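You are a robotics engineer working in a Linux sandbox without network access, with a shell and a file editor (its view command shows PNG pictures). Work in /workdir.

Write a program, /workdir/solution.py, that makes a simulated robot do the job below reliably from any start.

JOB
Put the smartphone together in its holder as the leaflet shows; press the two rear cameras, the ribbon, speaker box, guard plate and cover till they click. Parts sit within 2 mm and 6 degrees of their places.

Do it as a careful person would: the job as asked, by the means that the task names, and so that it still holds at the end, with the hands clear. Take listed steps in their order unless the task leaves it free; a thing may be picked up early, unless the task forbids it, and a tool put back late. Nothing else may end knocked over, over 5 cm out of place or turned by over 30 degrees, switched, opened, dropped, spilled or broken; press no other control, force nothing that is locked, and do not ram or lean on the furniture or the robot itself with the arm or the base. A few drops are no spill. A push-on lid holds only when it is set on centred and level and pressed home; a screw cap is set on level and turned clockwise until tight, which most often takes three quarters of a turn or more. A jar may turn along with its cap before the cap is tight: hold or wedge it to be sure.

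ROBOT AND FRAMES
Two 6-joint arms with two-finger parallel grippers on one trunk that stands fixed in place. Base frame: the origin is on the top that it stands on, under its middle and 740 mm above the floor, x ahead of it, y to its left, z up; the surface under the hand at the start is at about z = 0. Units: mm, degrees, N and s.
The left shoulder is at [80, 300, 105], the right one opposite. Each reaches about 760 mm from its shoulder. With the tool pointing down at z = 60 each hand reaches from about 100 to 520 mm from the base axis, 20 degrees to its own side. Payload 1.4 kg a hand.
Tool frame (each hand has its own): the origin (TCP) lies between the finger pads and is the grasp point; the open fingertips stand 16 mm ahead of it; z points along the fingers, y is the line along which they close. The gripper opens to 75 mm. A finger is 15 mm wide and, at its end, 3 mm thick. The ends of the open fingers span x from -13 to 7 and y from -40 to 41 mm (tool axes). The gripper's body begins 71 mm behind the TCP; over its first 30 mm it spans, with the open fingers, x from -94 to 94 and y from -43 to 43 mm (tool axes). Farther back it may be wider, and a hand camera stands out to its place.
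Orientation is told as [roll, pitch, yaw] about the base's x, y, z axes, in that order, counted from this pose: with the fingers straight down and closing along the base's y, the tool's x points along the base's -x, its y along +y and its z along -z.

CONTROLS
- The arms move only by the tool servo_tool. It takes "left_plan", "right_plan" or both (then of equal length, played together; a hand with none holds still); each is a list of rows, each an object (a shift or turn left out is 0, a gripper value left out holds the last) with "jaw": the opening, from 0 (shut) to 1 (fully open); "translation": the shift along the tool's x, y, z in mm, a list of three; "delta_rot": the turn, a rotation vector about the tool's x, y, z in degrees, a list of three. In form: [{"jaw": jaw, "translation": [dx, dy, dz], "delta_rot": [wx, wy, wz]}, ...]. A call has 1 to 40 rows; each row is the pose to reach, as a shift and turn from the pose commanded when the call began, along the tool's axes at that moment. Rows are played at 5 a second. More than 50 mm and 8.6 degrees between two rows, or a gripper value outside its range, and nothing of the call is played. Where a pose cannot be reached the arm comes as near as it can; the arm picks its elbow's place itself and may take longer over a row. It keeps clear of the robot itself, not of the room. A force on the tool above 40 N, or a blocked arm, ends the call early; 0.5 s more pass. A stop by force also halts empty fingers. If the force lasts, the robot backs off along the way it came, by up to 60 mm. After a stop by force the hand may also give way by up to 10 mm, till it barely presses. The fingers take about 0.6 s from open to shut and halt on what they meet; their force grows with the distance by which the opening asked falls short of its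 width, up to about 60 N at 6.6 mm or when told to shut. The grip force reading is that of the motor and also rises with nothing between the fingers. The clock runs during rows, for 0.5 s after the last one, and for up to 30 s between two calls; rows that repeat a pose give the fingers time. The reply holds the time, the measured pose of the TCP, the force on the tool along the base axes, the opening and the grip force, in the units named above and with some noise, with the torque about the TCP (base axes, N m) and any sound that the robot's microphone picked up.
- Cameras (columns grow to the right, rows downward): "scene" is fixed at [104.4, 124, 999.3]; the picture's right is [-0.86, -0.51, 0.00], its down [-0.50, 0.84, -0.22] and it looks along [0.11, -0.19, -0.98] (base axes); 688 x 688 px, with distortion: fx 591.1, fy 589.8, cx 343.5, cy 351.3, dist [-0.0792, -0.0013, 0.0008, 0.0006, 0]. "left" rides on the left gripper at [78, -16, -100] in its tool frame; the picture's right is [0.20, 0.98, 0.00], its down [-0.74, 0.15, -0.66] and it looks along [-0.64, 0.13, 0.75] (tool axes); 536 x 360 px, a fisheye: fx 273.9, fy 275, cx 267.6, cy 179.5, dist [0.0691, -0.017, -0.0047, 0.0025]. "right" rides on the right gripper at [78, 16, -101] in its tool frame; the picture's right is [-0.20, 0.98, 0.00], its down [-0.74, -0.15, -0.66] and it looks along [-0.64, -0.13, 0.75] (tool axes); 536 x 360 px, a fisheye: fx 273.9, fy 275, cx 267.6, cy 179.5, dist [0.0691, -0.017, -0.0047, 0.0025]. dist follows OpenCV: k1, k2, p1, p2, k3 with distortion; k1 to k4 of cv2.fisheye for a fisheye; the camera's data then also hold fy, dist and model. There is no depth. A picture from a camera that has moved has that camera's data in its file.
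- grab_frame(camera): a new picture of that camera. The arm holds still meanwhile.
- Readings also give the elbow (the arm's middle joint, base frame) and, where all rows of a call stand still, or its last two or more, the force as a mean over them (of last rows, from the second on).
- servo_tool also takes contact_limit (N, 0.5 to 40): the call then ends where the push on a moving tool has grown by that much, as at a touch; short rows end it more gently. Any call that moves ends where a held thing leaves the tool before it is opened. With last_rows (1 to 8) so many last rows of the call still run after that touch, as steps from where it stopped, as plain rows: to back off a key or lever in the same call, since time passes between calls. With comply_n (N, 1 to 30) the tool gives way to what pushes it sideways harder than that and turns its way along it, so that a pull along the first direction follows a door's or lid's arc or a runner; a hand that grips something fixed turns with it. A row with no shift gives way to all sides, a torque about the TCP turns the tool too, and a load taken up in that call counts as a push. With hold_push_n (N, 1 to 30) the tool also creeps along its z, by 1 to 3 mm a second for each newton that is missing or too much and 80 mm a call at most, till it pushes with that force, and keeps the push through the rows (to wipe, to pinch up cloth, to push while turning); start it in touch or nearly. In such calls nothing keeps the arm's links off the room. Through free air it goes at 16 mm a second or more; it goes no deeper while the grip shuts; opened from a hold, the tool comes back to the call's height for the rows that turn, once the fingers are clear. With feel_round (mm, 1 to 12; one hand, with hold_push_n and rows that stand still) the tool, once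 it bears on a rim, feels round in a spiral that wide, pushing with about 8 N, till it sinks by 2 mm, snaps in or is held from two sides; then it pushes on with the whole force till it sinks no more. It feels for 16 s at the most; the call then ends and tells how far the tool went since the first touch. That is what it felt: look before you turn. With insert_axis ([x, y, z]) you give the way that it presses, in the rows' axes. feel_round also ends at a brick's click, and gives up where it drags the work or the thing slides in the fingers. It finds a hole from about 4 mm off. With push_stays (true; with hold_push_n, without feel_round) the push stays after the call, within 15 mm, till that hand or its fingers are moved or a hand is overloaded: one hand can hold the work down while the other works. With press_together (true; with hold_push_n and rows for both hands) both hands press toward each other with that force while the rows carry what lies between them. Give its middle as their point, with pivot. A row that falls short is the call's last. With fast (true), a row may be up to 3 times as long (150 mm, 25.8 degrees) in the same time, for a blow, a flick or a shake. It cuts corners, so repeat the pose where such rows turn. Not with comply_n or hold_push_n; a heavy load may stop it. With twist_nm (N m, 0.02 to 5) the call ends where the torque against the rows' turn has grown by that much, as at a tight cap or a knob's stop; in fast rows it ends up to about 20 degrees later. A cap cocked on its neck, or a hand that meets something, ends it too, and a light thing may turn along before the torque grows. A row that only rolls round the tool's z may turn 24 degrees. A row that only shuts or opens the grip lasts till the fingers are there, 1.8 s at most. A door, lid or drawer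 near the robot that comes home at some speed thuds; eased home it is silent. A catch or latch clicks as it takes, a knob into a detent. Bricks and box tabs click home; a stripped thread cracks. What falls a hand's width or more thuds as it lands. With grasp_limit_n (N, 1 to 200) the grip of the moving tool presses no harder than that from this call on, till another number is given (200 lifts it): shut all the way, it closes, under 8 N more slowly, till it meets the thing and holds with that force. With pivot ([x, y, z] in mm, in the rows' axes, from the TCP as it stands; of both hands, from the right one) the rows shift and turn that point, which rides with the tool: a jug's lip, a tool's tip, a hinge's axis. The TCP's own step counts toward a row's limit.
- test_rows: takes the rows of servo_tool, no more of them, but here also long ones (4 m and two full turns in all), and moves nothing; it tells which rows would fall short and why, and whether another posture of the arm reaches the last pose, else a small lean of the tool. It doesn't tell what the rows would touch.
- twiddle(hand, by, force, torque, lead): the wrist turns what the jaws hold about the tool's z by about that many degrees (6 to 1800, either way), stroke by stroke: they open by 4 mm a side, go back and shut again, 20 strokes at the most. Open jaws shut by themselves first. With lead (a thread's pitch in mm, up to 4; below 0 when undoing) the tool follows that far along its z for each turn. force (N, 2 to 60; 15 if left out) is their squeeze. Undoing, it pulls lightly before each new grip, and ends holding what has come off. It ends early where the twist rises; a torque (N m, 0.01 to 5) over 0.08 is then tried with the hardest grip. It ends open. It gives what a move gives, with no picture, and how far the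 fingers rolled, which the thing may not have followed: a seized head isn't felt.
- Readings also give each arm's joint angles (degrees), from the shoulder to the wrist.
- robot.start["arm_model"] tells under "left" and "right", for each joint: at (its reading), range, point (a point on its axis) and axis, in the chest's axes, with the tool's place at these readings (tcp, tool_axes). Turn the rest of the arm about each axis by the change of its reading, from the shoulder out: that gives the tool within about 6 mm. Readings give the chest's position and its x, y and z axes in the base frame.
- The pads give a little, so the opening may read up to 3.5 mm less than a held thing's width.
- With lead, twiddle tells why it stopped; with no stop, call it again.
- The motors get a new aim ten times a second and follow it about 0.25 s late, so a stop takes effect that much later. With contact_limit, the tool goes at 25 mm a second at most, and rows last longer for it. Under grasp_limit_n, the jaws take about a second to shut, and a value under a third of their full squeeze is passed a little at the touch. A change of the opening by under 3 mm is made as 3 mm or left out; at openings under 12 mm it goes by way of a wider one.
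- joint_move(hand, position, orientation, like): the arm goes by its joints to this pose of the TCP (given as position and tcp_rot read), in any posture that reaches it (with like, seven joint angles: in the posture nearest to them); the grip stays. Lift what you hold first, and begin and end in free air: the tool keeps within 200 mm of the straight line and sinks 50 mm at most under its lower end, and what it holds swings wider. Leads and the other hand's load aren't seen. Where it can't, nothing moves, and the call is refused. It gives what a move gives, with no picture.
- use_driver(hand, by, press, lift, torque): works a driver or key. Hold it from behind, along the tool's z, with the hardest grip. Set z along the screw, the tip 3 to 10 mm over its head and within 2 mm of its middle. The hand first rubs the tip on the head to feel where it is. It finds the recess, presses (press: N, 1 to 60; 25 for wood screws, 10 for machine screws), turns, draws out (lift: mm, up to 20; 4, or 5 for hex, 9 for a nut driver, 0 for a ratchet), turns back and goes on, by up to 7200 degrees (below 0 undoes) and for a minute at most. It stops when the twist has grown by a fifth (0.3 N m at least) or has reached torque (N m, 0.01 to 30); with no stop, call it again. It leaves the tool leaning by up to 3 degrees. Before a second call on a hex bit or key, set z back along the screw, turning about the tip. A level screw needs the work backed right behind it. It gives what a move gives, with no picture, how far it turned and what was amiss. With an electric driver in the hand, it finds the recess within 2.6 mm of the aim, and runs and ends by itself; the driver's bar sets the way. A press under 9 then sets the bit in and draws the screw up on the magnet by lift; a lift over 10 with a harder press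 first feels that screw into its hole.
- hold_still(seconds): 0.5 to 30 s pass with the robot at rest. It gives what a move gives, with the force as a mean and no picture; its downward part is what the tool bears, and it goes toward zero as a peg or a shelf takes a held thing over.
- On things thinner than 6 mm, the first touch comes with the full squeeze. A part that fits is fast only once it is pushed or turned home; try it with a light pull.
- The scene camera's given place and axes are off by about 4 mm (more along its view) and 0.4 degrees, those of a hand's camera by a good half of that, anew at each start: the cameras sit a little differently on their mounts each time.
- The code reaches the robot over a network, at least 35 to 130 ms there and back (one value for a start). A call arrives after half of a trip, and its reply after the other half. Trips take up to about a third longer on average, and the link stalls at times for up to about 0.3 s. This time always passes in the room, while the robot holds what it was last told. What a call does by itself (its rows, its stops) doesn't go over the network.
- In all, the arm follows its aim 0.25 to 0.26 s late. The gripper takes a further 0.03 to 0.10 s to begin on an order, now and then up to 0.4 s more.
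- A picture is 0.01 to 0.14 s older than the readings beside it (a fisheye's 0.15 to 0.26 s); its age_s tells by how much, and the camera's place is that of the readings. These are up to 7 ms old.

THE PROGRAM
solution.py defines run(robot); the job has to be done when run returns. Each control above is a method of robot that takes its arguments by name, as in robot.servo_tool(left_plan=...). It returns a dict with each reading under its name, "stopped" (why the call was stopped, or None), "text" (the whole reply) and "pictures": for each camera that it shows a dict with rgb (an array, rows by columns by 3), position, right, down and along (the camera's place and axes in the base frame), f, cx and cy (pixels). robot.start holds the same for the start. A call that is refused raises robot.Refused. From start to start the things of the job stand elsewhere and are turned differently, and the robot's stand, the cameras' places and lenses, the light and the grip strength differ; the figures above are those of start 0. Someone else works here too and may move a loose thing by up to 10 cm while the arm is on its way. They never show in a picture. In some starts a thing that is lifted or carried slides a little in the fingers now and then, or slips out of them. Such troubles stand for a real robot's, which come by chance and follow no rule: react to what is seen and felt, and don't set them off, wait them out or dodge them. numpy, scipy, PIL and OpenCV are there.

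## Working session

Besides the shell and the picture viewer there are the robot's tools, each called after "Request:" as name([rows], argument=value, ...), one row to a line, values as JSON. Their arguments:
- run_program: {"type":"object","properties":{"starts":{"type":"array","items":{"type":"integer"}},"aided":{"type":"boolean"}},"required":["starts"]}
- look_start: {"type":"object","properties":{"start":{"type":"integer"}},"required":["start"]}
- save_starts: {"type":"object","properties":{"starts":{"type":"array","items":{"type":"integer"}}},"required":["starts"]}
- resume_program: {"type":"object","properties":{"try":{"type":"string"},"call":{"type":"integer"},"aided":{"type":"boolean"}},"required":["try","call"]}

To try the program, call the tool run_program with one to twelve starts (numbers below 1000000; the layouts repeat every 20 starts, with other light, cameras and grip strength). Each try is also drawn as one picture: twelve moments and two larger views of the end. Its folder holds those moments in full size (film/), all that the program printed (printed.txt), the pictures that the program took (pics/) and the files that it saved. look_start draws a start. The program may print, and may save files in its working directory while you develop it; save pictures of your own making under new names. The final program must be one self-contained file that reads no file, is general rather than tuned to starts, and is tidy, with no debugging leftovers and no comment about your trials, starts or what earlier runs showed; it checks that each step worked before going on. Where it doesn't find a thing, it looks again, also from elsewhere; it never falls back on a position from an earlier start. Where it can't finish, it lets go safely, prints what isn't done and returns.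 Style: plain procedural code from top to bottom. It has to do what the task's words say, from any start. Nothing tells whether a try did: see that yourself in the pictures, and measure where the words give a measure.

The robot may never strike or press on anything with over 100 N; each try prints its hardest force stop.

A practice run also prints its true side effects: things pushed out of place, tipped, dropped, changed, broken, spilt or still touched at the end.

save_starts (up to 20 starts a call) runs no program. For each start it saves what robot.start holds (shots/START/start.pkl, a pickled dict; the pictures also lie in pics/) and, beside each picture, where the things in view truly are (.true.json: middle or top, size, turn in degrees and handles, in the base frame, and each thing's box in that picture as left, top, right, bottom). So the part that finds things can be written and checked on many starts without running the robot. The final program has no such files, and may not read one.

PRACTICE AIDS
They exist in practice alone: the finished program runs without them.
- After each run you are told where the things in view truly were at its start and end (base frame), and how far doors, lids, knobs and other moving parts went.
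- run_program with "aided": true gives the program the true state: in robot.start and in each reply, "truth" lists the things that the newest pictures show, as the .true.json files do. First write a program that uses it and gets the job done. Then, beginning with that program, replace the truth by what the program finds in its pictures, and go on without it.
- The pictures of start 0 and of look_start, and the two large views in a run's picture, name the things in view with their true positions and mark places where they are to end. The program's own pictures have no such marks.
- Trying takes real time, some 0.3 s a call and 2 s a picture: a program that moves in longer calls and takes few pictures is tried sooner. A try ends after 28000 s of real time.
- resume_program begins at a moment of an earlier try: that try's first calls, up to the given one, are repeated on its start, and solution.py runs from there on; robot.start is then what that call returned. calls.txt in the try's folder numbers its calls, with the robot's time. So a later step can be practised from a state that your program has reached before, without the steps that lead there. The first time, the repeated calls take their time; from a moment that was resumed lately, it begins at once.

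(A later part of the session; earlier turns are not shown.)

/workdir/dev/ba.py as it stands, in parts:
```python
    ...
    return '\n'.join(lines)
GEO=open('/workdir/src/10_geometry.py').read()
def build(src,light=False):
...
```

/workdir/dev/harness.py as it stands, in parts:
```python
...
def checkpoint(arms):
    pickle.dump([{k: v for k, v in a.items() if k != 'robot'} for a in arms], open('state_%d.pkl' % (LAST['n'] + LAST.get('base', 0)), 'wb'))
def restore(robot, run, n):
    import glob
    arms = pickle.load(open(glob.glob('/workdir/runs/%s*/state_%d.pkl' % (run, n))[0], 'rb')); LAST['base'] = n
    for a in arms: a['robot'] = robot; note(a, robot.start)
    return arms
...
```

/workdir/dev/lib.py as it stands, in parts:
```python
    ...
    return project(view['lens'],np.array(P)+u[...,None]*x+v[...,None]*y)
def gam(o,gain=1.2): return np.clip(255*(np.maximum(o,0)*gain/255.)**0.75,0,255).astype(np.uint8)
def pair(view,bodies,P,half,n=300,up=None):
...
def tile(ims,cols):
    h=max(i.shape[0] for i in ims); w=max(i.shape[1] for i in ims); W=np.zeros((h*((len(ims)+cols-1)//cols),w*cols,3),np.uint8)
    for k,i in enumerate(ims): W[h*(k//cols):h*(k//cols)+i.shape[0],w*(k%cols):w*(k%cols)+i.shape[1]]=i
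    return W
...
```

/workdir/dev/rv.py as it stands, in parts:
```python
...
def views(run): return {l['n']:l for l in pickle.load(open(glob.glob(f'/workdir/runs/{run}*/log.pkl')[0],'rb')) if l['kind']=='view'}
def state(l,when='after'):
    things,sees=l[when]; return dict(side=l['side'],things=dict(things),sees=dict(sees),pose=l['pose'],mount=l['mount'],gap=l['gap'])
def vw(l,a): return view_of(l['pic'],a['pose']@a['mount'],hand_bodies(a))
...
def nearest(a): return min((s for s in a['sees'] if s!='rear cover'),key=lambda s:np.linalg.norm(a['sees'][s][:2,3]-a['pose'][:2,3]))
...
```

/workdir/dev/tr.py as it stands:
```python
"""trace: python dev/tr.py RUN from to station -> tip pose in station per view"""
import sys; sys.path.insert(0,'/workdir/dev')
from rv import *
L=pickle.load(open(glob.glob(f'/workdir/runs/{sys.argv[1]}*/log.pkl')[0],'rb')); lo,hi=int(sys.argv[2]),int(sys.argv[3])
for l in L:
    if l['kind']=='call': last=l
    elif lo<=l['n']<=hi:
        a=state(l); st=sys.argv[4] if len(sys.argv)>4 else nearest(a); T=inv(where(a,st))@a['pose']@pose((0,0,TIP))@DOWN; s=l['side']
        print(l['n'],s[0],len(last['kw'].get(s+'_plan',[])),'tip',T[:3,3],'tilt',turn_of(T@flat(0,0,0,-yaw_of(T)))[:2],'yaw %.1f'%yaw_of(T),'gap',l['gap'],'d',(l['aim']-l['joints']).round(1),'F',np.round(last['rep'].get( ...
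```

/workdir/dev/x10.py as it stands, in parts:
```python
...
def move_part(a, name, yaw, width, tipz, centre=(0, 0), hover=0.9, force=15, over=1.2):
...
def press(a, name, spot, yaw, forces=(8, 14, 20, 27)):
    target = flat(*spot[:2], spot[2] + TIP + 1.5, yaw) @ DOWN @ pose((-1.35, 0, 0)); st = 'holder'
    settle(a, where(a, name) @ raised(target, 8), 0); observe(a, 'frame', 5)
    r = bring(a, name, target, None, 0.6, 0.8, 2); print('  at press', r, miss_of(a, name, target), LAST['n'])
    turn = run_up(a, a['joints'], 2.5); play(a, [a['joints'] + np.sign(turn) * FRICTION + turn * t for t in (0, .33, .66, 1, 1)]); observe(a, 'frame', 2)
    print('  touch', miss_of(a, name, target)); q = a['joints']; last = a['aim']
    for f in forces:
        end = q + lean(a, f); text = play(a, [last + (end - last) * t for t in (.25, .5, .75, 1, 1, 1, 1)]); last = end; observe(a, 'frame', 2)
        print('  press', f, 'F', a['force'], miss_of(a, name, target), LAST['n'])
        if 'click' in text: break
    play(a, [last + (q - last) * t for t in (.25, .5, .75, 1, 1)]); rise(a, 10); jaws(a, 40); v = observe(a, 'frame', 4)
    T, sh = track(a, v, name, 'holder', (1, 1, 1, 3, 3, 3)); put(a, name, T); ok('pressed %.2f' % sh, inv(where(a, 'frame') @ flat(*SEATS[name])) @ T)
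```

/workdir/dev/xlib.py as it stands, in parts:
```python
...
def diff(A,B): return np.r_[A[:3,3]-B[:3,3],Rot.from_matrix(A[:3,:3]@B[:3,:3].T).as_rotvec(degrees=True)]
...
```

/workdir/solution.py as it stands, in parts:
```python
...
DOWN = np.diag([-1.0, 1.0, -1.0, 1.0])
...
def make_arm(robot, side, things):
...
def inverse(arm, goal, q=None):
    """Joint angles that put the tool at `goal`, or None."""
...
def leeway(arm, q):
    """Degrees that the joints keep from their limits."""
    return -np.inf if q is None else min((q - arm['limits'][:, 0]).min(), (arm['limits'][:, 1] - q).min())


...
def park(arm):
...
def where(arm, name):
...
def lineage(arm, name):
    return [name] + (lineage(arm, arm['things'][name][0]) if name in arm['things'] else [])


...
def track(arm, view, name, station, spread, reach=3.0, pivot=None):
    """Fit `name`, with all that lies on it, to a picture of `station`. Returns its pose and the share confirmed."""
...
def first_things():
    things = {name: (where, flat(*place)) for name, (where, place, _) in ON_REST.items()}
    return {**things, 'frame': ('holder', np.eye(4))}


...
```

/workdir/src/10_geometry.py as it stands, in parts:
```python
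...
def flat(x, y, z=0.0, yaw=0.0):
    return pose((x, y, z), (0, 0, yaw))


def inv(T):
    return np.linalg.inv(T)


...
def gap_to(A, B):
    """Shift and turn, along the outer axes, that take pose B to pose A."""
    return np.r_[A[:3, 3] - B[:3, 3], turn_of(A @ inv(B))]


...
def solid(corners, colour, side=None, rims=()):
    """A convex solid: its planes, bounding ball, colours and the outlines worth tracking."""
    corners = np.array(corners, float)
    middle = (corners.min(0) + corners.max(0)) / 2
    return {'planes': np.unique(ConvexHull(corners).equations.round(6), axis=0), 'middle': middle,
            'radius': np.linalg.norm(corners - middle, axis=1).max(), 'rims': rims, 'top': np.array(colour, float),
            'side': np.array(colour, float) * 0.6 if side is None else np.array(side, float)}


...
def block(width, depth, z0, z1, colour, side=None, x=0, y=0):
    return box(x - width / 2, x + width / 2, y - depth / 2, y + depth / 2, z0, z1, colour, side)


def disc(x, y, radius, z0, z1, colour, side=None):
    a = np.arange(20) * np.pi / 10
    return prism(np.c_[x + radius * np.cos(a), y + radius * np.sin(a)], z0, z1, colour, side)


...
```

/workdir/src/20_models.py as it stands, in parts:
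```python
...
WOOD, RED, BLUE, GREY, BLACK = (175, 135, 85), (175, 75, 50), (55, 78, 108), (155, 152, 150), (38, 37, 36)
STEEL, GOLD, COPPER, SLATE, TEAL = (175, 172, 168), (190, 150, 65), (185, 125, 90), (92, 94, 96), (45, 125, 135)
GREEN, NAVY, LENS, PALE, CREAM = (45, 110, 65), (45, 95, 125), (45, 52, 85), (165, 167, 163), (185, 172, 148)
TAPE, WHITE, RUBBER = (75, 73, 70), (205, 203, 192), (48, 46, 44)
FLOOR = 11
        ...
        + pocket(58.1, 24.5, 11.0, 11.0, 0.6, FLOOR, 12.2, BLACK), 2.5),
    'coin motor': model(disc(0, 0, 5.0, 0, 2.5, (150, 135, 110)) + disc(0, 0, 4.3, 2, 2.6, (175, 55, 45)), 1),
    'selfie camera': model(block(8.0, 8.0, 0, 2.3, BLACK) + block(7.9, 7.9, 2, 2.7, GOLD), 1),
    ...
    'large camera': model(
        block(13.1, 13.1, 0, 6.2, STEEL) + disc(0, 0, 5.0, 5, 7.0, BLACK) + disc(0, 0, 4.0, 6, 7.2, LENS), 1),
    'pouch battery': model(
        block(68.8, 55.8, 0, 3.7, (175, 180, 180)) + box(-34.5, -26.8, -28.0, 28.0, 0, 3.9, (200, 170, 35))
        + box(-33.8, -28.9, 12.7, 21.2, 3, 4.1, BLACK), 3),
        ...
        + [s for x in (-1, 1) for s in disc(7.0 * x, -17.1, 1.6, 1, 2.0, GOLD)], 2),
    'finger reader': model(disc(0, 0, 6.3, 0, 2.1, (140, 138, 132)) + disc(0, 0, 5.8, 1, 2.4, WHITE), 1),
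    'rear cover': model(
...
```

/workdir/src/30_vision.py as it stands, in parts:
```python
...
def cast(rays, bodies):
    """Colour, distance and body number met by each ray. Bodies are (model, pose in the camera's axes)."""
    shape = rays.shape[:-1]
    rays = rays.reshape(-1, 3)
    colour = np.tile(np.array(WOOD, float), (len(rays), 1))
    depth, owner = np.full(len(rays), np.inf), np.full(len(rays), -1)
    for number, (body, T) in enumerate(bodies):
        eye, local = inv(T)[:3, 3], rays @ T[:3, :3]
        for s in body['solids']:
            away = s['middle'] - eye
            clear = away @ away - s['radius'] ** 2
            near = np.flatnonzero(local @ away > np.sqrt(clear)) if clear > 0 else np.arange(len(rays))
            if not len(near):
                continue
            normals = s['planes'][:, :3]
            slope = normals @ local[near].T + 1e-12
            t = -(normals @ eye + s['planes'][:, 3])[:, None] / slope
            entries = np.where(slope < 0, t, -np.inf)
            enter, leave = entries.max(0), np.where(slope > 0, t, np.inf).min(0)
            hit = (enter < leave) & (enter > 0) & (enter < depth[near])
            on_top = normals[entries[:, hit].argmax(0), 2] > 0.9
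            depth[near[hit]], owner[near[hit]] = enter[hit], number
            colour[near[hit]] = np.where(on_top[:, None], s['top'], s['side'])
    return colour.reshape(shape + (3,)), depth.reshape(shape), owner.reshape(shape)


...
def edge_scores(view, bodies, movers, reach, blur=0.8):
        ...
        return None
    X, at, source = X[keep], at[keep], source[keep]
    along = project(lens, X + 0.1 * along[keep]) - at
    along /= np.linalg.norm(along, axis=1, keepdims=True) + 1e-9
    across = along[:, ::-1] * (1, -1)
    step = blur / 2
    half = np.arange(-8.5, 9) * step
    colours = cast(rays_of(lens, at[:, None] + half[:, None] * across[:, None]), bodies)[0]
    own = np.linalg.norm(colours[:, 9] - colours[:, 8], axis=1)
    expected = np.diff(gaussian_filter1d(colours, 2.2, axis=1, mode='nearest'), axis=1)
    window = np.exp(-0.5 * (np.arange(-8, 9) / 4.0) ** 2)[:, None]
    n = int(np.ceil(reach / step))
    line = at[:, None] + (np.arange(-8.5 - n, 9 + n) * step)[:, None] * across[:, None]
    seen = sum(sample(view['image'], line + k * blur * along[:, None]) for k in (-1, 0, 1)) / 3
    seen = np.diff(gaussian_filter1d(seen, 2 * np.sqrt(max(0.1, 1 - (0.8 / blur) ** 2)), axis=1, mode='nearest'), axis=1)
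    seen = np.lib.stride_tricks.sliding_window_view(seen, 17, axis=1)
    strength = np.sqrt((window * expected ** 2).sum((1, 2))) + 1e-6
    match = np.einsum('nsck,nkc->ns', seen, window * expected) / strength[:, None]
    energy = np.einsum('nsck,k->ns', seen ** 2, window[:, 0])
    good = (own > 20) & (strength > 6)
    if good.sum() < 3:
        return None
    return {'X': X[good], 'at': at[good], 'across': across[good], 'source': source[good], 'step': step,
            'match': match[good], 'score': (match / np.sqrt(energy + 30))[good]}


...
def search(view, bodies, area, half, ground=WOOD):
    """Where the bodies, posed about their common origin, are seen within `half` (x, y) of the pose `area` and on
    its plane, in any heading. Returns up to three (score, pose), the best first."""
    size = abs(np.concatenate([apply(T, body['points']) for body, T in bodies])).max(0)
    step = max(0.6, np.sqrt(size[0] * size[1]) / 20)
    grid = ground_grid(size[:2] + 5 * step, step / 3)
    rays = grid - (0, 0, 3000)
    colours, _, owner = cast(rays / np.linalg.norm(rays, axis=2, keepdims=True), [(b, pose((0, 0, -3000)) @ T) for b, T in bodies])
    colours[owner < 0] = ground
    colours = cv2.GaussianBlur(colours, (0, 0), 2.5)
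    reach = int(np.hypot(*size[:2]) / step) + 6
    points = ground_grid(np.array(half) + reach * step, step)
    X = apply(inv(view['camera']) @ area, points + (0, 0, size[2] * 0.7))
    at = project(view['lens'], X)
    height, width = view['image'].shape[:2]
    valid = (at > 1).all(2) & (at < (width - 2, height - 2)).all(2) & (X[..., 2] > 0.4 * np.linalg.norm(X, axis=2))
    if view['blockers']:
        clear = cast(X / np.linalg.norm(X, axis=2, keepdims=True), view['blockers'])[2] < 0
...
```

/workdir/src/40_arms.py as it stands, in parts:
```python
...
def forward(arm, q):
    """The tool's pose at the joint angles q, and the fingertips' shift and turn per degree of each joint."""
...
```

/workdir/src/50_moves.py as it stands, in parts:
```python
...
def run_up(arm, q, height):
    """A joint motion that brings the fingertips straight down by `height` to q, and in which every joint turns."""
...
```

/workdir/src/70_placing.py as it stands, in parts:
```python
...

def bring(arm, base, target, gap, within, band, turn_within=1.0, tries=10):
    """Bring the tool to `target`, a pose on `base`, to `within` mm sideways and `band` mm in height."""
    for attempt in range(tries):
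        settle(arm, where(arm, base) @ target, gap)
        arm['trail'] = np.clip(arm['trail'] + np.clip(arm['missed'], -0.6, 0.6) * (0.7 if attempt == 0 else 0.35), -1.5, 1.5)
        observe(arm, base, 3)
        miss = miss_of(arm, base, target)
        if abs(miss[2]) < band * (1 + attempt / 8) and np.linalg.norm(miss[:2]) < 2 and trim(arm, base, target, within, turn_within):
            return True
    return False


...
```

View /tmp/v.png

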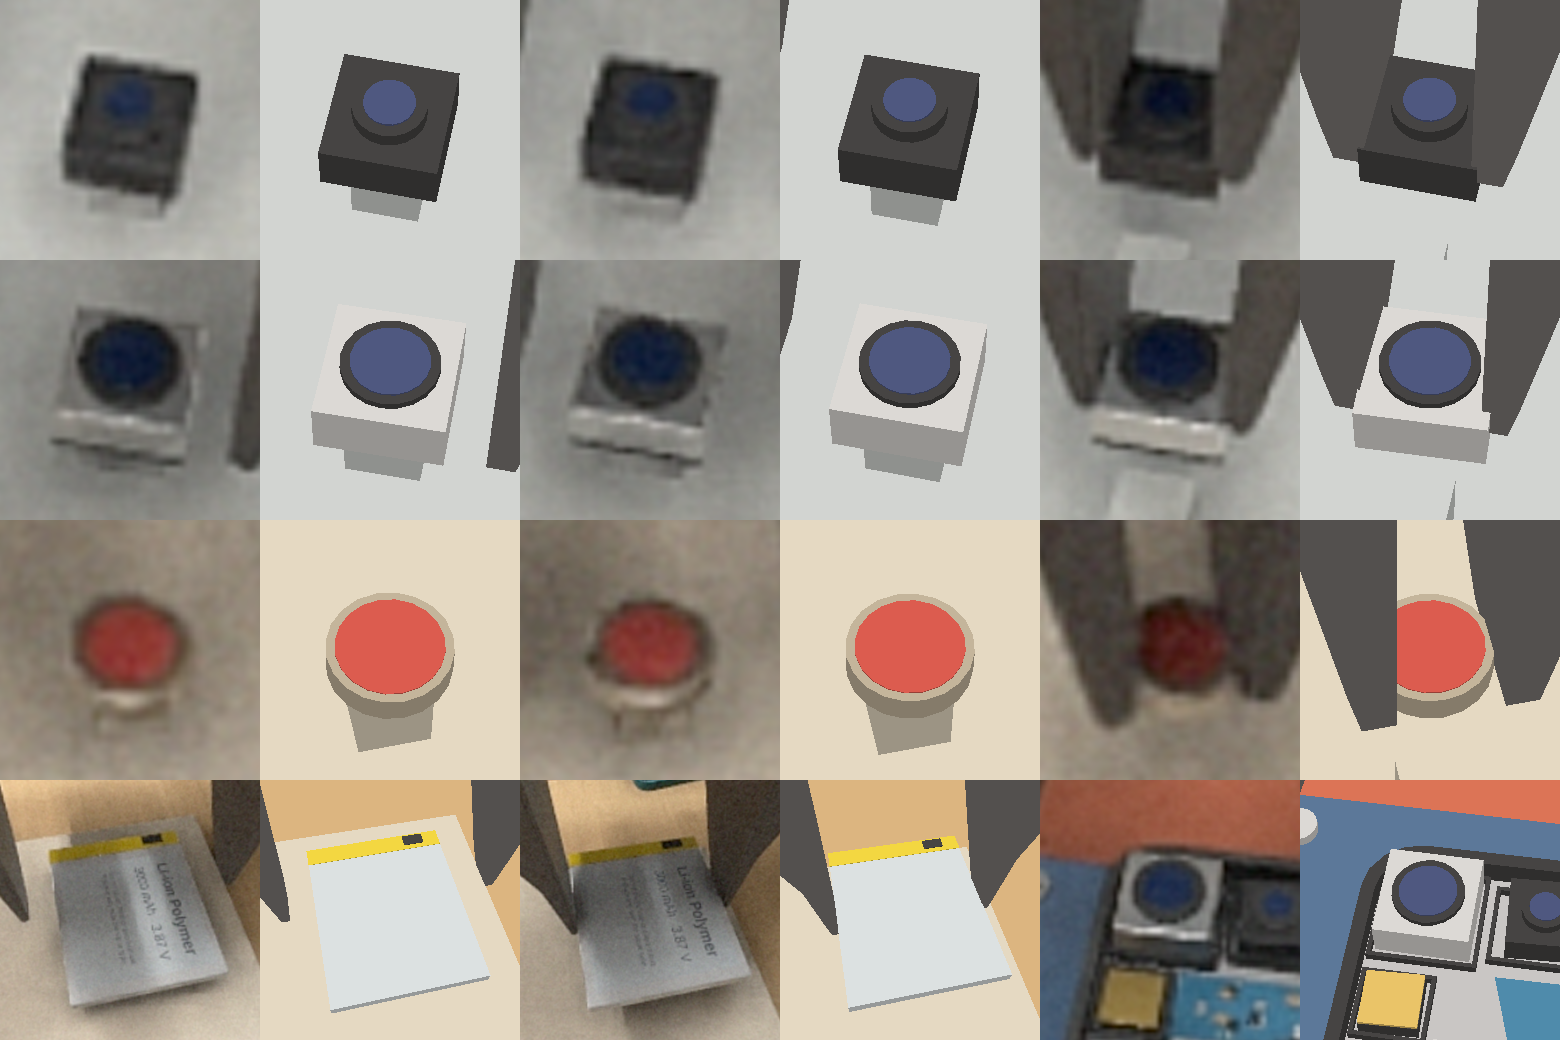

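```bash
cd /workdir && python - <<'EOF'
import re
def sub(f,a,b,n=1):
    s=open(f).read(); assert a in s,(f,a); open(f,'w').write(s.replace(a,b) if n==0 else s.replace(a,b,n))
g='src/10_geometry.py'
sub(g,'''    """A convex solid: its planes, bounding ball, colours and the outlines worth tracking."""
    corners = np.array(corners, float)
''','''    """A convex solid: its planes, bounding ball, colours and the outlines worth tracking.

    A colour with a fourth number, 1, is that of a metal, which may look much brighter or darker."""
    corners, top = np.array(corners, float), np.r_[colour, 0.0][:4]
''')
sub(g,''''top': np.array(colour, float),
            'side': np.array(colour, float) * 0.6 if side is None else np.array(side, float)}''',''''top': top,
            'side': top * (0.6, 0.6, 0.6, 1) if side is None else np.r_[side, 0.0][:4]}''')
v='src/30_vision.py'
sub(v,"np.tile(np.array(WOOD, float), (len(rays), 1))","np.tile(np.r_[WOOD, 0.0], (len(rays), 1))")
sub(v,"colour.reshape(shape + (3,))","colour.reshape(shape + (4,))")
sub(v,'''    own = np.linalg.norm(colours[:, 9] - colours[:, 8], axis=1)
    expected = np.diff(gaussian_filter1d(colours, 2.2, axis=1, mode='nearest'), axis=1)
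''','''    colours = np.array([colours[..., :3] * (1 + shine * colours[..., 3:]) for shine in (-0.4, 0.25)])
    own = np.linalg.norm(colours[:, :, 9] - colours[:, :, 8], axis=2)
    expected = np.diff(gaussian_filter1d(colours, 2.2, axis=2, mode='nearest'), axis=2)
''')
sub(v,'''    strength = np.sqrt((window * expected ** 2).sum((1, 2))) + 1e-6
    match = np.einsum('nsck,nkc->ns', seen, window * expected) / strength[:, None]
    energy = np.einsum('nsck,k->ns', seen ** 2, window[:, 0])
    good = (own > 20) & (strength > 6)
''','''    strength = np.sqrt((window * expected ** 2).sum((2, 3))) + 1e-6
    match = (np.einsum('nsck,vnkc->vns', seen, window * expected) / strength[..., None]).max(0)
    energy = np.einsum('nsck,k->ns', seen ** 2, window[:, 0])
    good = ((own > 20) & (strength > 6)).any(0)
''')
sub(v,'''    colours[owner < 0] = ground
    colours = cv2.GaussianBlur(colours, (0, 0), 2.5)''','''    colours = cv2.GaussianBlur(np.where(owner[..., None] < 0, ground, colours[..., :3]), (0, 0), 2.5)''')
m='src/20_models.py'
sub(m,"(175, 172, 168), (190","(165, 163, 160, 1), (190")
sub(m,"(45, 52, 85)","(25, 38, 75)")
sub(m,"disc(0, 0, 5.0, 0, 2.5, (150, 135, 110)) + disc(0, 0, 4.3, 2, 2.6, (175, 55, 45))","disc(0, 0, 5.0, 0, 2.5, BRONZE, BRONZE) + disc(0, 0, 3.9, 2, 2.6, (165, 50, 42))")
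sub(m,"TAPE, WHITE, RUBBER = (75, 73, 70), (205, 203, 192), (48, 46, 44)","TAPE, WHITE, RUBBER, BRONZE = (75, 73, 70), (205, 203, 192), (48, 46, 44), (150, 138, 115, 1)")
sub(m,"block(13.1, 13.1, 0, 6.2, STEEL)","block(13.0, 13.0, 0, 2.3, BLACK) + block(13.1, 13.1, 2.3, 6.2, (130, 130, 128, 1), STEEL)")
sub(m,"(175, 180, 180))","(160, 165, 168, 1))")
sub(m,"disc(0, 0, 6.3, 0, 2.1, (140, 138, 132))","disc(0, 0, 6.3, 0, 2.1, STEEL)")
sub('dev/lib.py',"def gam(o,gain=1.2): return np.clip(255*(np.maximum(o,0)","def gam(o,gain=1.2): return np.clip(255*(np.maximum(o[...,:3],0)")
EOF
cat > dev/e13.py <<'EOF'
def experiment(robot):
    L, R = arms = restore(robot, '012', 181)
    move_part(L, 'small camera', 90, 10, 2.5, over=3.2); press(L, 'small camera', (0, 0, 6.5), 90)
    move_part(L, 'large camera', 90, 13.1, 3.5, over=3.2); press(L, 'large camera', (0, 0, 7.2), 90); park(L); checkpoint(arms)
    move_part(R, 'pouch battery', 180, 55.8, 1.0, over=2.6); checkpoint(arms)
    move_part(R, 'link ribbon', 0, 10.1, 0.0, over=3.2, force=8); checkpoint(arms)
EOF
sed -i "s/if 'click' in text/if 'snap' in text or 'click' in text/" dev/x10.py
cat > mk.sh <<'EOF'
#!/bin/sh
cd /workdir
if [ -n "$1" ]; then (cat src/[0-9]*.py dev/harness.py; for f in "$@"; do cat dev/$f.py; done) > solution.py; else cat src/[0-9]*.py > solution.py; fi
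python -m py_compile solution.py
EOF
python - <<'EOF'
import sys; sys.path.insert(0,'/workdir/dev')
from rv import *
V=views('013'); W=views('012')
for V_,name,ns in ((V,'small camera',(4,12,16,18,22,143,163)),(V,'large camera',(167,183,187,189,193,248,266)),(W,'coin motor',(6,10,14,16,20,46,49)),(V,'pouch battery',(271,281,283))):
    for n in ns:
        l=V_[n]; a=state(l); v=vw(l,a); st=lineage(a,name)[-1]
        if st==a['side']: st=nearest(a)
        T,sh=track(a,v,name,st,(.5,.5,.1,1,1,2)); print(name,n,'%.2f'%sh,gap_to(inv(where(a,name))@T,np.eye(4)))
a=make_arm(type('R',(),{'start':pickle.load(open('/workdir/shots/0/start.pkl','rb'))}),'right',first_things()); a['sees']=state(V[402])['sees']
for yaw in (0,180):
    print(yaw,[leeway(a,inverse(a,T@flat(0,0,25,yaw)@DOWN)).__round__() if inverse(a,T@flat(0,0,25,yaw)@DOWN) is not None else None for T in (where(a,'link ribbon'),where(a,'frame')@flat(8.4,-20))])
EOF
```

```text
small camera 4 0.59 [-0.03  0.01 -0.02 -0.03  0.55  0.1 ]
small camera 12 0.58 [-0.04 -0.03 -0.01 -0.13  0.67  0.61]
small camera 16 0.40 [-0.01 -0.01 -0.   -0.13  0.01 -0.1 ]
small camera 18 0.38 [-0.01 -0.01 -0.   -0.27 -0.02  0.  ]
small camera 22 0.41 [ 0.08  0.    0.    0.12  0.08 -0.54]
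small camera 143 0.43 [-1.18  0.04  0.02  0.31 -0.49  0.26]
small camera 163 0.42 [ 0.36 -0.06 -0.   -0.18  0.01  0.61]
large camera 167 0.71 [-0.02 -0.31 -0.    0.1   0.27  0.28]
large camera 183 0.60 [ 0.06 -0.37 -0.01 -0.11 -0.02 -0.13]
large camera 187 0.68 [-0.07 -0.3  -0.01 -0.57  0.55 -1.24]
large camera 189 0.71 [-0.03 -0.34 -0.01 -0.5   0.37 -1.12]
large camera 193 0.45 [-0.09 -0.38 -0.    0.39  0.46 -0.17]
large camera 248 0.61 [-0.3   0.03 -0.01  0.25  1.22 -0.42]
large camera 266 0.60 [-0.11  0.01 -0.01 -0.02  0.48  1.45]
coin motor 6 0.78 [-0.22 -0.12 -0.    0.13 -0.18 -0.  ]
coin motor 10 0.83 [ 0.09 -0.29 -0.01 -0.03  0.01  0.  ]
coin motor 14 0.57 [ 0.01 -0.19 -0.01 -0.06  0.1   0.  ]
coin motor 16 0.48 [-0.1   0.02 -0.    0.04  0.01  0.  ]
coin motor 20 0.81 [ 0.11  0.   -0.   -0.06  0.19  0.  ]
coin motor 46 0.62 [ 0.18 -0.48 -0.01 -0.12  0.07  0.  ]
coin motor 49 0.46 [ 0.14 -0.01  0.   -0.11  0.03 -0.  ]
pouch battery 271 0.75 [-0.17  0.25 -0.02 -1.37  0.71  0.14]
pouch battery 281 0.74 [ 0.06  0.06 -0.01 -0.27 -0.21 -0.03]
pouch battery 283 0.61 [ 0.02  0.02  0.   -0.12 -0.04  0.03]
0 [31, -14]
180 [30, 30]
```

```bash
cd /workdir && sed -i "s/'link ribbon', 0, 10.1/'link ribbon', 180, 10.1/" dev/e13.py && sed -i 's/turn_within=1.0, tries=10/turn_within=1.0, tries=6/' src/70_placing.py && ./mk.sh x10 e13
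```

```text
(no output)
```

Request:
resume_program(try="012_start0", call=181)

```text
start 0: the program ran to its end; ended at 545 s after 267 calls; force stops 0; side effects: none; picture: runs/015_start0/film.png
truly, at the start (base frame, mm): ear speaker middle [290.0, 238.0, 13.0], turned -92.0 degrees; selfie camera middle [287.0, 183.0, 13.0], turned -92.0 degrees; coin motor middle [391.0, -366.0, 13.0], turned -90.0 degrees; motherboard middle [375.0, 221.0, 12.0], turned -92.0 degrees; socket board middle [306.0, -273.0, 13.0], turned -90.0 degrees; pouch battery middle [391.0, -282.0, 13.0], turned -90.0 degrees; finger reader middle [285.0, 128.0, 12.0], turned -92.0 degrees; large camera middle [224.0, 225.0, 15.0], turned -92.0 degrees; small camera middle [221.0, 150.0, 14.0], turned -92.0 degrees; link ribbon middle [236.0, -315.0, 10.0], turned -90.0 degrees; speaker box middle [306.0, -353.0, 12.0], turned -90.0 degrees; guard plate middle [369.0, 141.0, 12.0], turned -92.0 degrees; rear cover middle [433.0, -97.0, 4.0], turned 99.0 degrees; large parts rest middle [321.0, -315.0, 6.0], turned -90.0 degrees; green slim plug middle [395.0, 406.0, 4.0], turned -90.0 degrees; small parts rest middle [302.0, 182.0, 6.0], turned -92.0 degrees
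truly, at the end (base frame, mm): ear speaker middle [285.0, 25.0, 13.0], turned -90.0 degrees; selfie camera middle [301.0, 25.0, 13.0], turned -89.0 degrees; coin motor middle [317.0, -98.0, 13.0], turned -89.0 degrees; motherboard middle [292.0, 3.0, 13.0], turned -90.0 degrees; socket board middle [285.0, -98.0, 13.0], turned -90.0 degrees; pouch battery middle [293.0, -50.0, 13.0], turned -90.0 degrees; finger reader middle [285.0, 128.0, 12.0], turned -92.0 degrees; large camera middle [316.0, 22.0, 15.0], turned -91.0 degrees; small camera middle [316.0, 7.0, 15.0], turned -89.0 degrees; link ribbon middle [272.0, -49.0, 16.0], turned -88.0 degrees; speaker box middle [307.0, -353.0, 12.0], turned -90.0 degrees; guard plate middle [369.0, 141.0, 12.0], turned -92.0 degrees; rear cover middle [433.0, -97.0, 4.0], turned 99.0 degrees; smartphone frame middle [293.0, -40.0, 12.0], turned -90.0 degrees; green dock lead middle [290.0, 425.0, 2.0]; yellow dock lead middle [290.0, 514.0, 2.0]
38  [ 0.01  0.13  0.2  -0.15  0.01 -0.66] 20
  up 4.1000000000000005
  brought True [-0.06 -0.08 -0.06 -0.02 -0.2   0.58] 28
  before     [-0.09  0.05  4.17 -0.22  0.01 -0.57] 28
  after 0.43 [-0.18  0.92  0.23  4.21  0.5   1.29] 30
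  final 0.33 [0.06 0.77 0.18 3.15 0.18 0.41] 33
  at press True [-0.06  0.13 -0.83 -0.3  -0.18 -0.21] 47
  touch [-1.72  1.36 -0.73 -2.34  0.83 -0.42]
   [50] heard: snap
  press 8 F [ 3.87 -3.02 13.55] [-1.65  1.58  0.89 -2.35  0.89 -0.57] 51
  pressed 0.46 [0.47 0.64 0.18 5.21 0.45 0.9 ] 55
large camera left
  rest 0.60  [-39.88 -80.37  11.     0.    -0.     0.01] 59
  brought False [ 2.71 -0.11  0.47 -0.3  -0.32  0.12] 71
  gap 12.0 16.9
  held 0.58  [ 0.07  2.44  0.6   0.36 -0.23 -1.04] 73
  lift 0.59  [-0.01  2.42  0.61  0.16 -0.2  -0.93] 75
  over 0.39  [-0.05  2.51  0.63  0.24  0.13 -1.01] 79
  up 4.1000000000000005
  brought True [-0.03 -0.1  -0.32  0.02 -0.18  0.46] 93
  before     [-0.08  0.03  4.42 -0.2  -0.03 -0.45] 93
  after 0.66 [ 0.2   1.12  0.21  2.45 -0.44  1.52] 95
  final 0.58 [-0.29  1.27  0.13  2.52  2.32 -0.08] 98
  at press True [ 0.19 -0.   -1.2   0.24 -0.44  1.02] 112
  touch [-2.18  0.94 -1.13 -1.6   0.47  0.73]
   [115] heard: snap
  press 8 F [ 3.   -3.06 13.44] [-1.97  0.89  0.38 -1.72  0.46  0.62] 116
  pressed 0.60 [-0.15  0.55 -0.26  2.99  1.8  -1.37] 120
pouch battery right
  rest 0.67  [-31.98  70.27  11.    -0.     0.     0.18] 125
  brought True [-0.12 -0.01  0.43  0.95 -0.16  0.2 ] 139
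  gap 55.5 9.5
  held 0.70  [ 0.07 -0.23  0.5   0.25  0.94  0.26] 141
  lift 0.73  [-0.18 -0.12  0.52 -0.81  1.97  0.52] 143
  over 0.81  [-0.22 -0.09  0.5  -0.67  1.55  0.55] 147
  up 5.21717346473306
  brought True [ 0.09 -0.19 -0.26 -0.42 -0.33  0.25] 213
  before     [-0.19 -0.1   5.46 -0.32  0.44 -0.24] 213
  after 0.88 [ 0.04  0.03 -0.23 -0.04 -0.05 -0.01] 215
  final 0.95 [-0.06  0.01 -0.32 -0.08 -0.16  0.  ] 218
link ribbon right
  rest 0.27  [  0.21 -85.23   9.     0.     0.    -0.27] 222
  brought True [-0.33 -0.16  0.31  0.21  0.3   0.15] 234
  gap 8.8 10.4
  held 0.30  [-0.35  0.77  0.1  -0.32  0.32 -0.91] 236
  lift 0.55  [-0.44  0.68  0.1  -0.13  0.19 -0.27] 238
  over 0.86  [-0.38  0.59  0.1   0.07 -0.14  0.  ] 242
  up 4.1000000000000005
  brought True [ 0.07 -0.19  0.34 -0.19 -0.22 -0.27] 262
  before     [-0.19 -0.05  3.75 -0.21  0.19  0.27] 262
  after 0.85 [-0.68  0.08  0.35  2.43  0.61  1.65] 264
  final 0.95 [-0.57  0.03  0.43  1.33  0.76  1.75] 267
real s 358 cpu 31 calls 267 sim 544.9
```

```bash
cd /workdir && python dev/tr.py 015 59 71 | cut -c1-140; python dev/tr.py 015 147 213 holder | cut -c1-140;  python dev/rv.py 015 ribbon:234,236,262,267:55 "small cam:33,55:18" "large cam:98,120:18" battery:218:60; ls runs/015_start0/*.pkl
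```

```text
59 l 9 tip [-42.06 -84.19  20.36] tilt [-1.32  0.37] yaw 89.8 gap 28.0 d [ 0.2  0.3  0.9 -0.5  0.6  0.6] F [1. 2. 2.] fr [-0.18 -0.11]
61 l 9 tip [-42.77 -84.61   8.49] tilt [-1.29  0.44] yaw 90.1 gap 28.0 d [ 0.6  0.3  0.9 -0.6  0.7  0.6] F [1. 2. 4.] fr [-0.18 -0.11]
63 l 9 tip [-41.69 -84.11  10.77] tilt [-0.83  0.48] yaw 89.9 gap 28.0 d [ 0.4  0.5  0.6 -0.5  0.6  0.6] F [1. 2. 2.] fr [-0.18 -0.11]
65 l 9 tip [-41.59 -82.36  12.08] tilt [-0.7  0.1] yaw 89.9 gap 28.0 d [ 0.7  0.4  0.8 -0.7  0.8  1. ] F [1. 1. 3.] fr [-0.18 -0.11]
67 l 9 tip [-40.78 -82.07  11.64] tilt [-0.62  0.08] yaw 90.0 gap 28.0 d [ 0.6  0.4  0.4 -0.4  0.7  0.6] F [0. 2. 2.] fr [-0.18 -0.11]
69 l 9 tip [-40.44 -80.96  13.69] tilt [-0.24 -0.04] yaw 90.2 gap 28.0 d [ 0.6  0.7  0.7 -0.6  0.9  0.7] F [1. 2. 3.] fr [-0.18 -0.11]
71 l 9 tip [-39.83 -81.1   14.09] tilt [-0.34  0.27] yaw 89.9 gap 28.0 d [ 0.2  0.6  0.7 -0.8  0.6  0.5] F [1. 2. 3.] fr [-0.18 -0.11]
147 r 9 tip [ 8.2  -0.42 23.57] tilt [ 0.84 -1.8 ] yaw 179.5 gap 55.5 d [ 0.3  1.2 -1.2  0.8  0.9  0.6] F [-4. -6. -1.] fr [-0.1  -0.11]
149 r 9 tip [ 7.56 -0.26 17.1 ] tilt [ 0.88 -1.54] yaw 179.4 gap 55.5 d [ 0.4  1.2 -1.3  0.7  0.9  0.5] F [-4. -7. -2.] fr [-0.11 -0.14]
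151 r 5 tip [ 7.62  0.13 17.14] tilt [ 0.97 -1.58] yaw 180.0 gap 55.5 d [-0.   0.   0.1  0.1 -0.   0.7] F [2. 2. 0.] fr [-0.12 -0.16]
153 r 5 tip [ 7.66 -0.31 17.1 ] tilt [ 0.96 -1.59] yaw 179.5 gap 55.5 d [-0.1  0.   0.1  0.1 -0.   0.4] F [2. 2. 0.] fr [-0.13 -0.18]
155 r 5 tip [ 7.69  0.02 17.06] tilt [ 0.95 -1.58] yaw -179.9 gap 55.5 d [ 0.   0.  -0.   0.1 -0.   0.8] F [1. 1. 0.] fr [-0.14 -0.19]
157 r 5 tip [ 7.69 -0.21 17.01] tilt [ 0.91 -1.6 ] yaw 179.8 gap 55.5 d [0.1 0.  0.  0.  0.1 0.7] F [ 1.  0. -0.] fr [-0.14 -0.2 ]
159 r 5 tip [ 7.7  -0.13 17.01] tilt [ 0.93 -1.6 ] yaw 180.0 gap 55.5 d [0.  0.  0.  0.  0.1 0.8] F [ 1.  1. -1.] fr [-0.15 -0.21]
161 r 5 tip [ 7.7  -0.29 16.93] tilt [ 0.9 -1.6] yaw 179.8 gap 55.5 d [ 0.1 -0.   0.   0.1  0.1  0.6] F [1. 1. 0.] fr [-0.15 -0.22]
163 r 5 tip [ 7.76 -0.25 16.96] tilt [ 0.95 -1.61] yaw 179.9 gap 55.5 d [0.  0.  0.  0.1 0.1 0.5] F [1. 1. 0.] fr [-0.16 -0.22]
165 r 5 tip [ 7.77 -0.24 16.92] tilt [ 0.93 -1.63] yaw -180.0 gap 55.5 d [ 0.1  0.  -0.   0.1  0.1  0.5] F [1. 1. 0.] fr [-0.16 -0.23]
167 r 9 tip [ 6.11  0.75 17.89] tilt [ 0.88 -1.25] yaw 179.9 gap 55.5 d [ 0.2  1.1 -0.9  0.5  0.8  0.7] F [-4. -6. -2.] fr [-0.17 -0.23]
169 r 9 tip [ 8.   -0.42 15.93] tilt [ 0.66 -1.55] yaw 179.6 gap 55.5 d [ 0.4  1.1 -1.2  0.7  0.9  0.5] F [-4. -7. -1.] fr [-0.17 -0.23]
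171 r 5 tip [ 7.95 -0.32 16.15] tilt [ 0.68 -1.56] yaw 179.6 gap 55.5 d [ 0.1  0.1 -0.1  0.6  0.1  0.1] F [-1. -1. -1.] fr [-0.16 -0.23]
173 r 5 tip [ 6.97 -0.95 15.88] tilt [ 0.25 -1.25] yaw -179.5 gap 55.5 d [ 0.2  0.1 -0.1  0.   1.   0.8] F [ 0.  0. -0.] fr [-0.17 -0.23]
175 r 5 tip [ 7.48 -0.41 16.03] tilt [ 0.46 -1.42] yaw -179.6 gap 55.5 d [ 0.1  0.1 -0.   0.   0.9  0.3] F [1. 2. 0.] fr [-0.17 -0.22]
177 r 5 tip [ 7.49 -0.26 16.04] tilt [ 0.42 -1.41] yaw -179.4 gap 55.5 d [-0.   0.1 -0.1  0.1  0.3  0.8] F [-1. -2. -0.] fr [-0.18 -0.22]
179 r 5 tip [ 7.44 -0.25 16.03] tilt [ 0.42 -1.42] yaw -179.4 gap 55.5 d [ 0.1  0.  -0.  -0.   0.4  0.7] F [-1. -2. -0.] fr [-0.18 -0.21]
181 r 5 tip [ 7.37 -0.25 16.05] tilt [ 0.43 -1.42] yaw -179.5 gap 55.5 d [ 0.1  0.  -0.  -0.1  0.4  0.6] F [-2. -3. -1.] fr [-0.18 -0.2 ]
183 r 5 tip [ 7.31  0.03 16.12] tilt [ 0.45 -1.42] yaw -179.1 gap 55.5 d [ 0.1  0.  -0.  -0.1  0.4  0.9] F [-1. -2. -1.] fr [-0.19 -0.2 ]
185 r 5 tip [ 7.23 -0.33 16.13] tilt [ 0.46 -1.39] yaw -179.6 gap 55.5 d [ 0.1  0.   0.  -0.1  0.4  0.6] F [-1. -3. -1.] fr [-0.19 -0.2 ]
187 r 9 tip [ 7.26  0.63 16.62] tilt [ 0.73 -1.43] yaw 179.6 gap 55.5 d [ 0.4  1.  -0.8  0.6  0.8  0.6] F [-4. -6. -2.] fr [-0.2 -0.2]
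189 r 5 tip [ 7.34  0.52 16.86] tilt [ 0.71 -1.55] yaw 179.3 gap 55.5 d [ 0.2  0.  -0.   0.1  0.1  1. ] F [-0. -1. -0.] fr [-0.2 -0.2]
191 r 5 tip [ 7.28  0.12 16.81] tilt [ 0.69 -1.54] yaw 178.8 gap 55.5 d [ 0.1  0.1 -0.1  0.1  0.1  0.8] F [-1. -2. -1.] fr [-0.2 -0.2]
193 r 5 tip [ 7.24 -0.02 16.84] tilt [ 0.69 -1.53] yaw 178.6 gap 55.5 d [0.2 0.  0.  0.  0.1 0.7] F [-1. -1. -1.] fr [-0.2  -0.21]
195 r 5 tip [ 7.26  0.14 16.8 ] tilt [ 0.69 -1.53] yaw 178.8 gap 55.5 d [ 0.1  0.1 -0.1  0.1  0.1  0.9] F [1. 1. 0.] fr [-0.2 -0.2]
197 r 5 tip [ 7.29 -0.15 16.78] tilt [ 0.72 -1.53] yaw 178.5 gap 55.5 d [ 0.   0.  -0.   0.1  0.1  0.6] F [ 0. -0.  0.] fr [-0.2 -0.2]
199 r 5 tip [ 7.29  0.01 16.75] tilt [ 0.71 -1.55] yaw 178.8 gap 55.5 d [ 0.1  0.  -0.   0.1  0.1  0.6] F [1. 1. 0.] fr [-0.2 -0.2]
201 r 5 tip [ 7.31  0.15 16.74] tilt [ 0.68 -1.56] yaw 179.0 gap 55.5 d [ 0.1  0.1 -0.1  0.1  0.1  0.9] F [ 1.  0. -0.] fr [-0.2  -0.21]
203 r 5 tip [ 7.29  0.11 16.71] tilt [ 0.68 -1.55] yaw 178.9 gap 55.5 d [ 0.1  0.1 -0.2  0.1  0.1  0.9] F [-1. -1. -1.] fr [-0.2  -0.21]
205 r 9 tip [ 7.69  0.61 17.02] tilt [ 0.39 -1.16] yaw 179.9 gap 55.5 d [ 0.4  1.2 -1.2  0.8  1.   0.7] F [-4. -7. -1.] fr [-0.2  -0.25]
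207 r 5 tip [ 6.76 -0.78 16.87] tilt [ 0.08 -0.89] yaw 179.3 gap 55.5 d [ 0.1  0.  -0.   0.2  0.8  0.5] F [1. 1. 0.] fr [-0.19 -0.27]
209 r 5 tip [ 7.23 -0.27 16.97] tilt [ 0.28 -1.03] yaw 179.3 gap 55.5 d [ 0.1 -0.   0.1  0.1  0.8  0. ] F [1. 0. 0.] fr [-0.18 -0.31]
211 r 5 tip [ 7.27  0.14 16.96] tilt [ 0.3  -1.07] yaw 179.9 gap 55.5 d [0.2 0.  0.  0.1 0.3 1. ] F [-0. -0. -0.] fr [-0.17 -0.32]
213 r 5 tip [ 7.28 -0.33 16.95] tilt [ 0.36 -1.05] yaw 179.3 gap 55.5 d [-0.   0.   0.   0.   0.3  0.8] F [-0. -0. -0.] fr [-0.16 -0.35]
runs/015_start0/log.pkl
runs/015_start0/state_302.pkl
runs/015_start0/state_399.pkl
runs/015_start0/state_448.pkl
```

View /tmp/v.png

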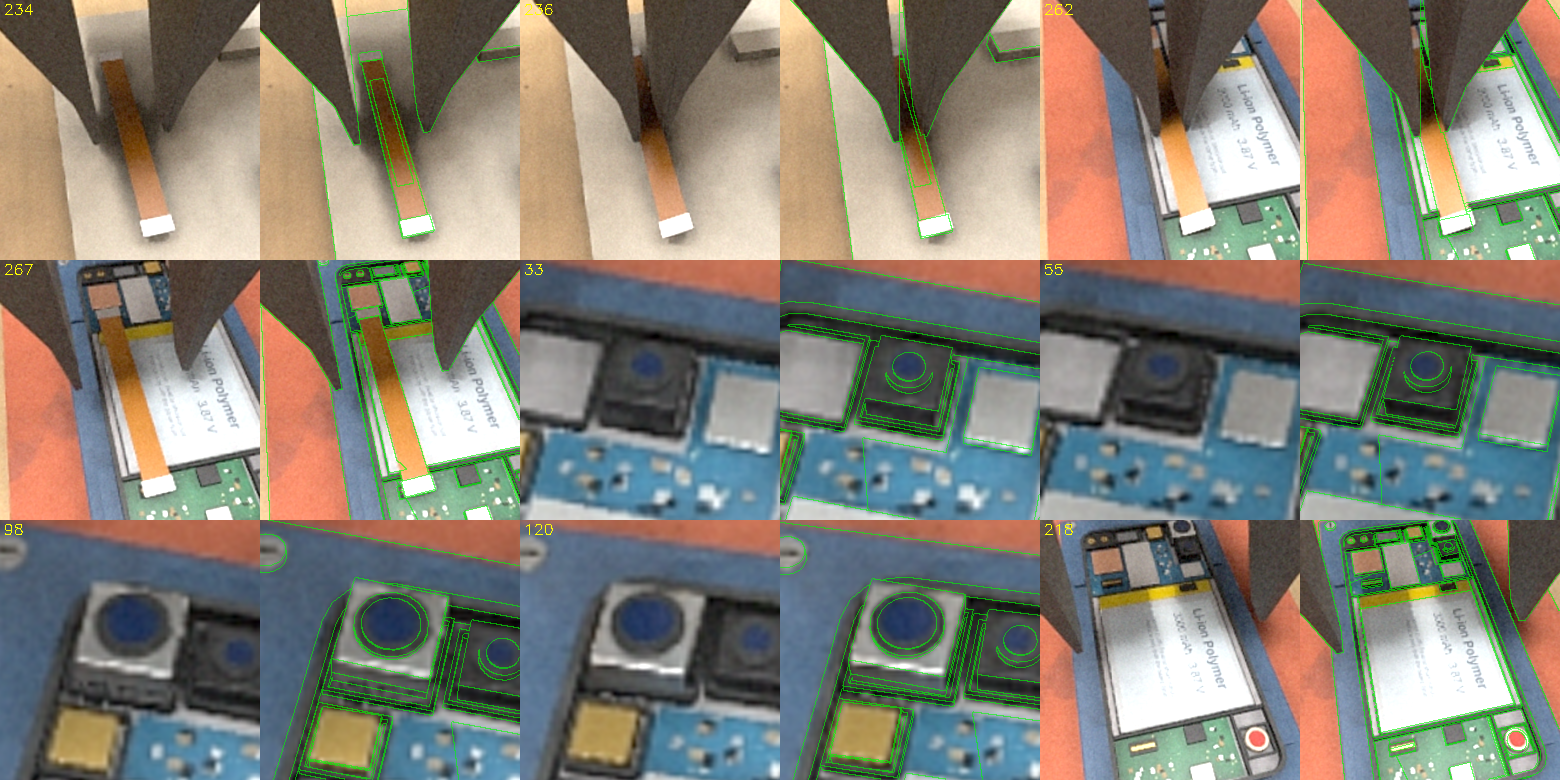

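```bash
cd /workdir && cat > dev/fric.py <<'EOF'
import sys; sys.path.insert(0,'/workdir/dev')
from lib import *
class R: pass
for run in sys.argv[1:]:
    d=glob.glob(f'/workdir/runs/{run}*')[0]; st=int(d.split('start')[1])%20
    L=pickle.load(open(d+'/log.pkl','rb')); r=R(); r.start=pickle.load(open(f'/workdir/shots/{st}/start.pkl','rb'))
    for side in ('left','right'):
        arm=make_arm(r,side,{}); rows=[]
        for l in L:
            if l['kind']=='call':
                last=l
                if 'out of reach' in l['rep']['text']: break
            elif l['side']==side and len(last['kw'].get(side+'_plan',[]))>=9:
                J=forward(arm,l['joints'])[1]; sg=np.sign(run_up(arm,l['joints'],7))
                rows.append(np.r_[-np.degrees(J[2,1]),-np.degrees(J[2,2]),sg[1:4],l['aim']-l['joints']])
        rows=np.array(rows)
        if not len(rows): continue
        for lo,hi in ((0,170),(170,220),(220,280),(280,340),(340,400),(400,500)):
            for s in (-1,1):
                m=(rows[:,0]>=lo)&(rows[:,0]<hi)&(rows[:,3]==s)
                if m.any(): print(run,side[0],m.sum(),rows[m].mean(0)[:2].round(),rows[m].mean(0)[2:5],rows[m].mean(0)[5:])
EOF
python dev/fric.py 008_start3 008_start5 012 015
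```

```text
008_start3 l 1 [211. 211.] [ 1. -1.  1.] [ 0.18  0.56 -0.72  0.43  0.36  0.67]
008_start3 l 5 [242. 208.] [ 1. -1.  1.] [ 0.41  0.83 -0.99  0.5   0.61  0.59]
008_start3 l 1 [281. 238.] [ 1. -1.  1.] [ 0.27  0.81 -1.03  0.54  0.41  0.35]
008_start3 r 2 [140. 197.] [ 1.  1. -1.] [ 0.3   0.43  0.75 -0.51  0.56  0.63]
008_start3 r 2 [230. 221.] [ 1. -1.  1.] [ 0.4   0.9  -1.05  0.61  0.59  0.54]
008_start3 r 1 [227. 205.] [ 1.  1. -1.] [ 0.28  0.63  0.72 -0.56  0.66  0.58]
008_start3 r 9 [308. 214.] [ 1. -1.  1.] [ 0.33  1.09 -1.03  0.56  0.61  0.61]
008_start3 r 1 [399. 215.] [ 1. -1.  1.] [ 0.3   1.25 -0.88  0.33  0.56  0.49]
008_start3 r 2 [401. 218.] [ 1. -1.  1.] [ 0.37  1.36 -1.22  0.57  0.56  0.74]
008_start5 l 5 [354. 214.] [ 1. -1.  1.] [ 0.27  1.22 -0.98  0.46  0.76  0.43]
008_start5 l 2 [411. 222.] [ 1. -1.  1.] [ 0.25  1.53 -1.05  0.62  0.82  0.71]
008_start5 r 1 [167. 214.] [ 1. -1.  1.] [ 0.31  0.85 -1.04  0.5   0.51  0.35]
008_start5 r 4 [166. 216.] [ 1.  1. -1.] [ 0.37  0.43  0.73 -0.6   0.76  0.58]
008_start5 r 3 [178. 196.] [ 1. -1.  1.] [ 0.38  0.79 -0.86  0.36  0.63  0.61]
008_start5 r 1 [172. 199.] [ 1.  1. -1.] [ 0.36  0.56  0.65 -0.75  0.65  0.59]
008_start5 r 1 [279. 226.] [ 1. -1.  1.] [ 0.41  0.97 -0.91  0.49  0.51  0.36]
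008_start5 r 7 [317. 213.] [ 1. -1.  1.] [ 0.43  1.07 -0.88  0.53  0.7   0.7 ]
008_start5 r 2 [395. 221.] [ 1. -1.  1.] [ 0.41  1.09 -0.61  0.45  0.63  0.59]
012 l 7 [232. 199.] [ 1. -1.  1.] [ 0.35  0.87 -1.04  0.72  0.61  0.5 ]
012 l 5 [320. 213.] [ 1. -1.  1.] [ 0.33  1.04 -0.93  0.65  0.67  0.51]
012 l 9 [351. 223.] [ 1. -1.  1.] [ 0.4   1.03 -0.8   0.59  0.71  0.67]
012 r 4 [228. 188.] [ 1. -1.  1.] [ 0.4   0.78 -0.92  0.52  0.88  0.67]
012 r 12 [305. 201.] [ 1. -1.  1.] [ 0.39  1.07 -0.99  0.55  0.71  0.61]
015 l 1 [162. 208.] [ 1. -1.  1.] [ 0.19  0.55 -0.89  0.77  0.49  0.31]
015 l 7 [158. 193.] [ 1.  1. -1.] [ 0.47  0.45  0.71 -0.58  0.67  0.66]
015 l 6 [202. 203.] [ 1. -1.  1.] [ 0.45  0.67 -0.88  0.61  0.62  0.6 ]
015 l 18 [366. 227.] [ 1. -1.  1.] [ 0.47  1.01 -0.77  0.58  0.71  0.7 ]
015 r 7 [150. 222.] [ 1.  1. -1.] [ 0.45  0.24  0.92 -0.73  0.72  0.73]
015 r 21 [315. 213.] [ 1. -1.  1.] [ 0.33  1.09 -1.03  0.65  0.79  0.58]
```

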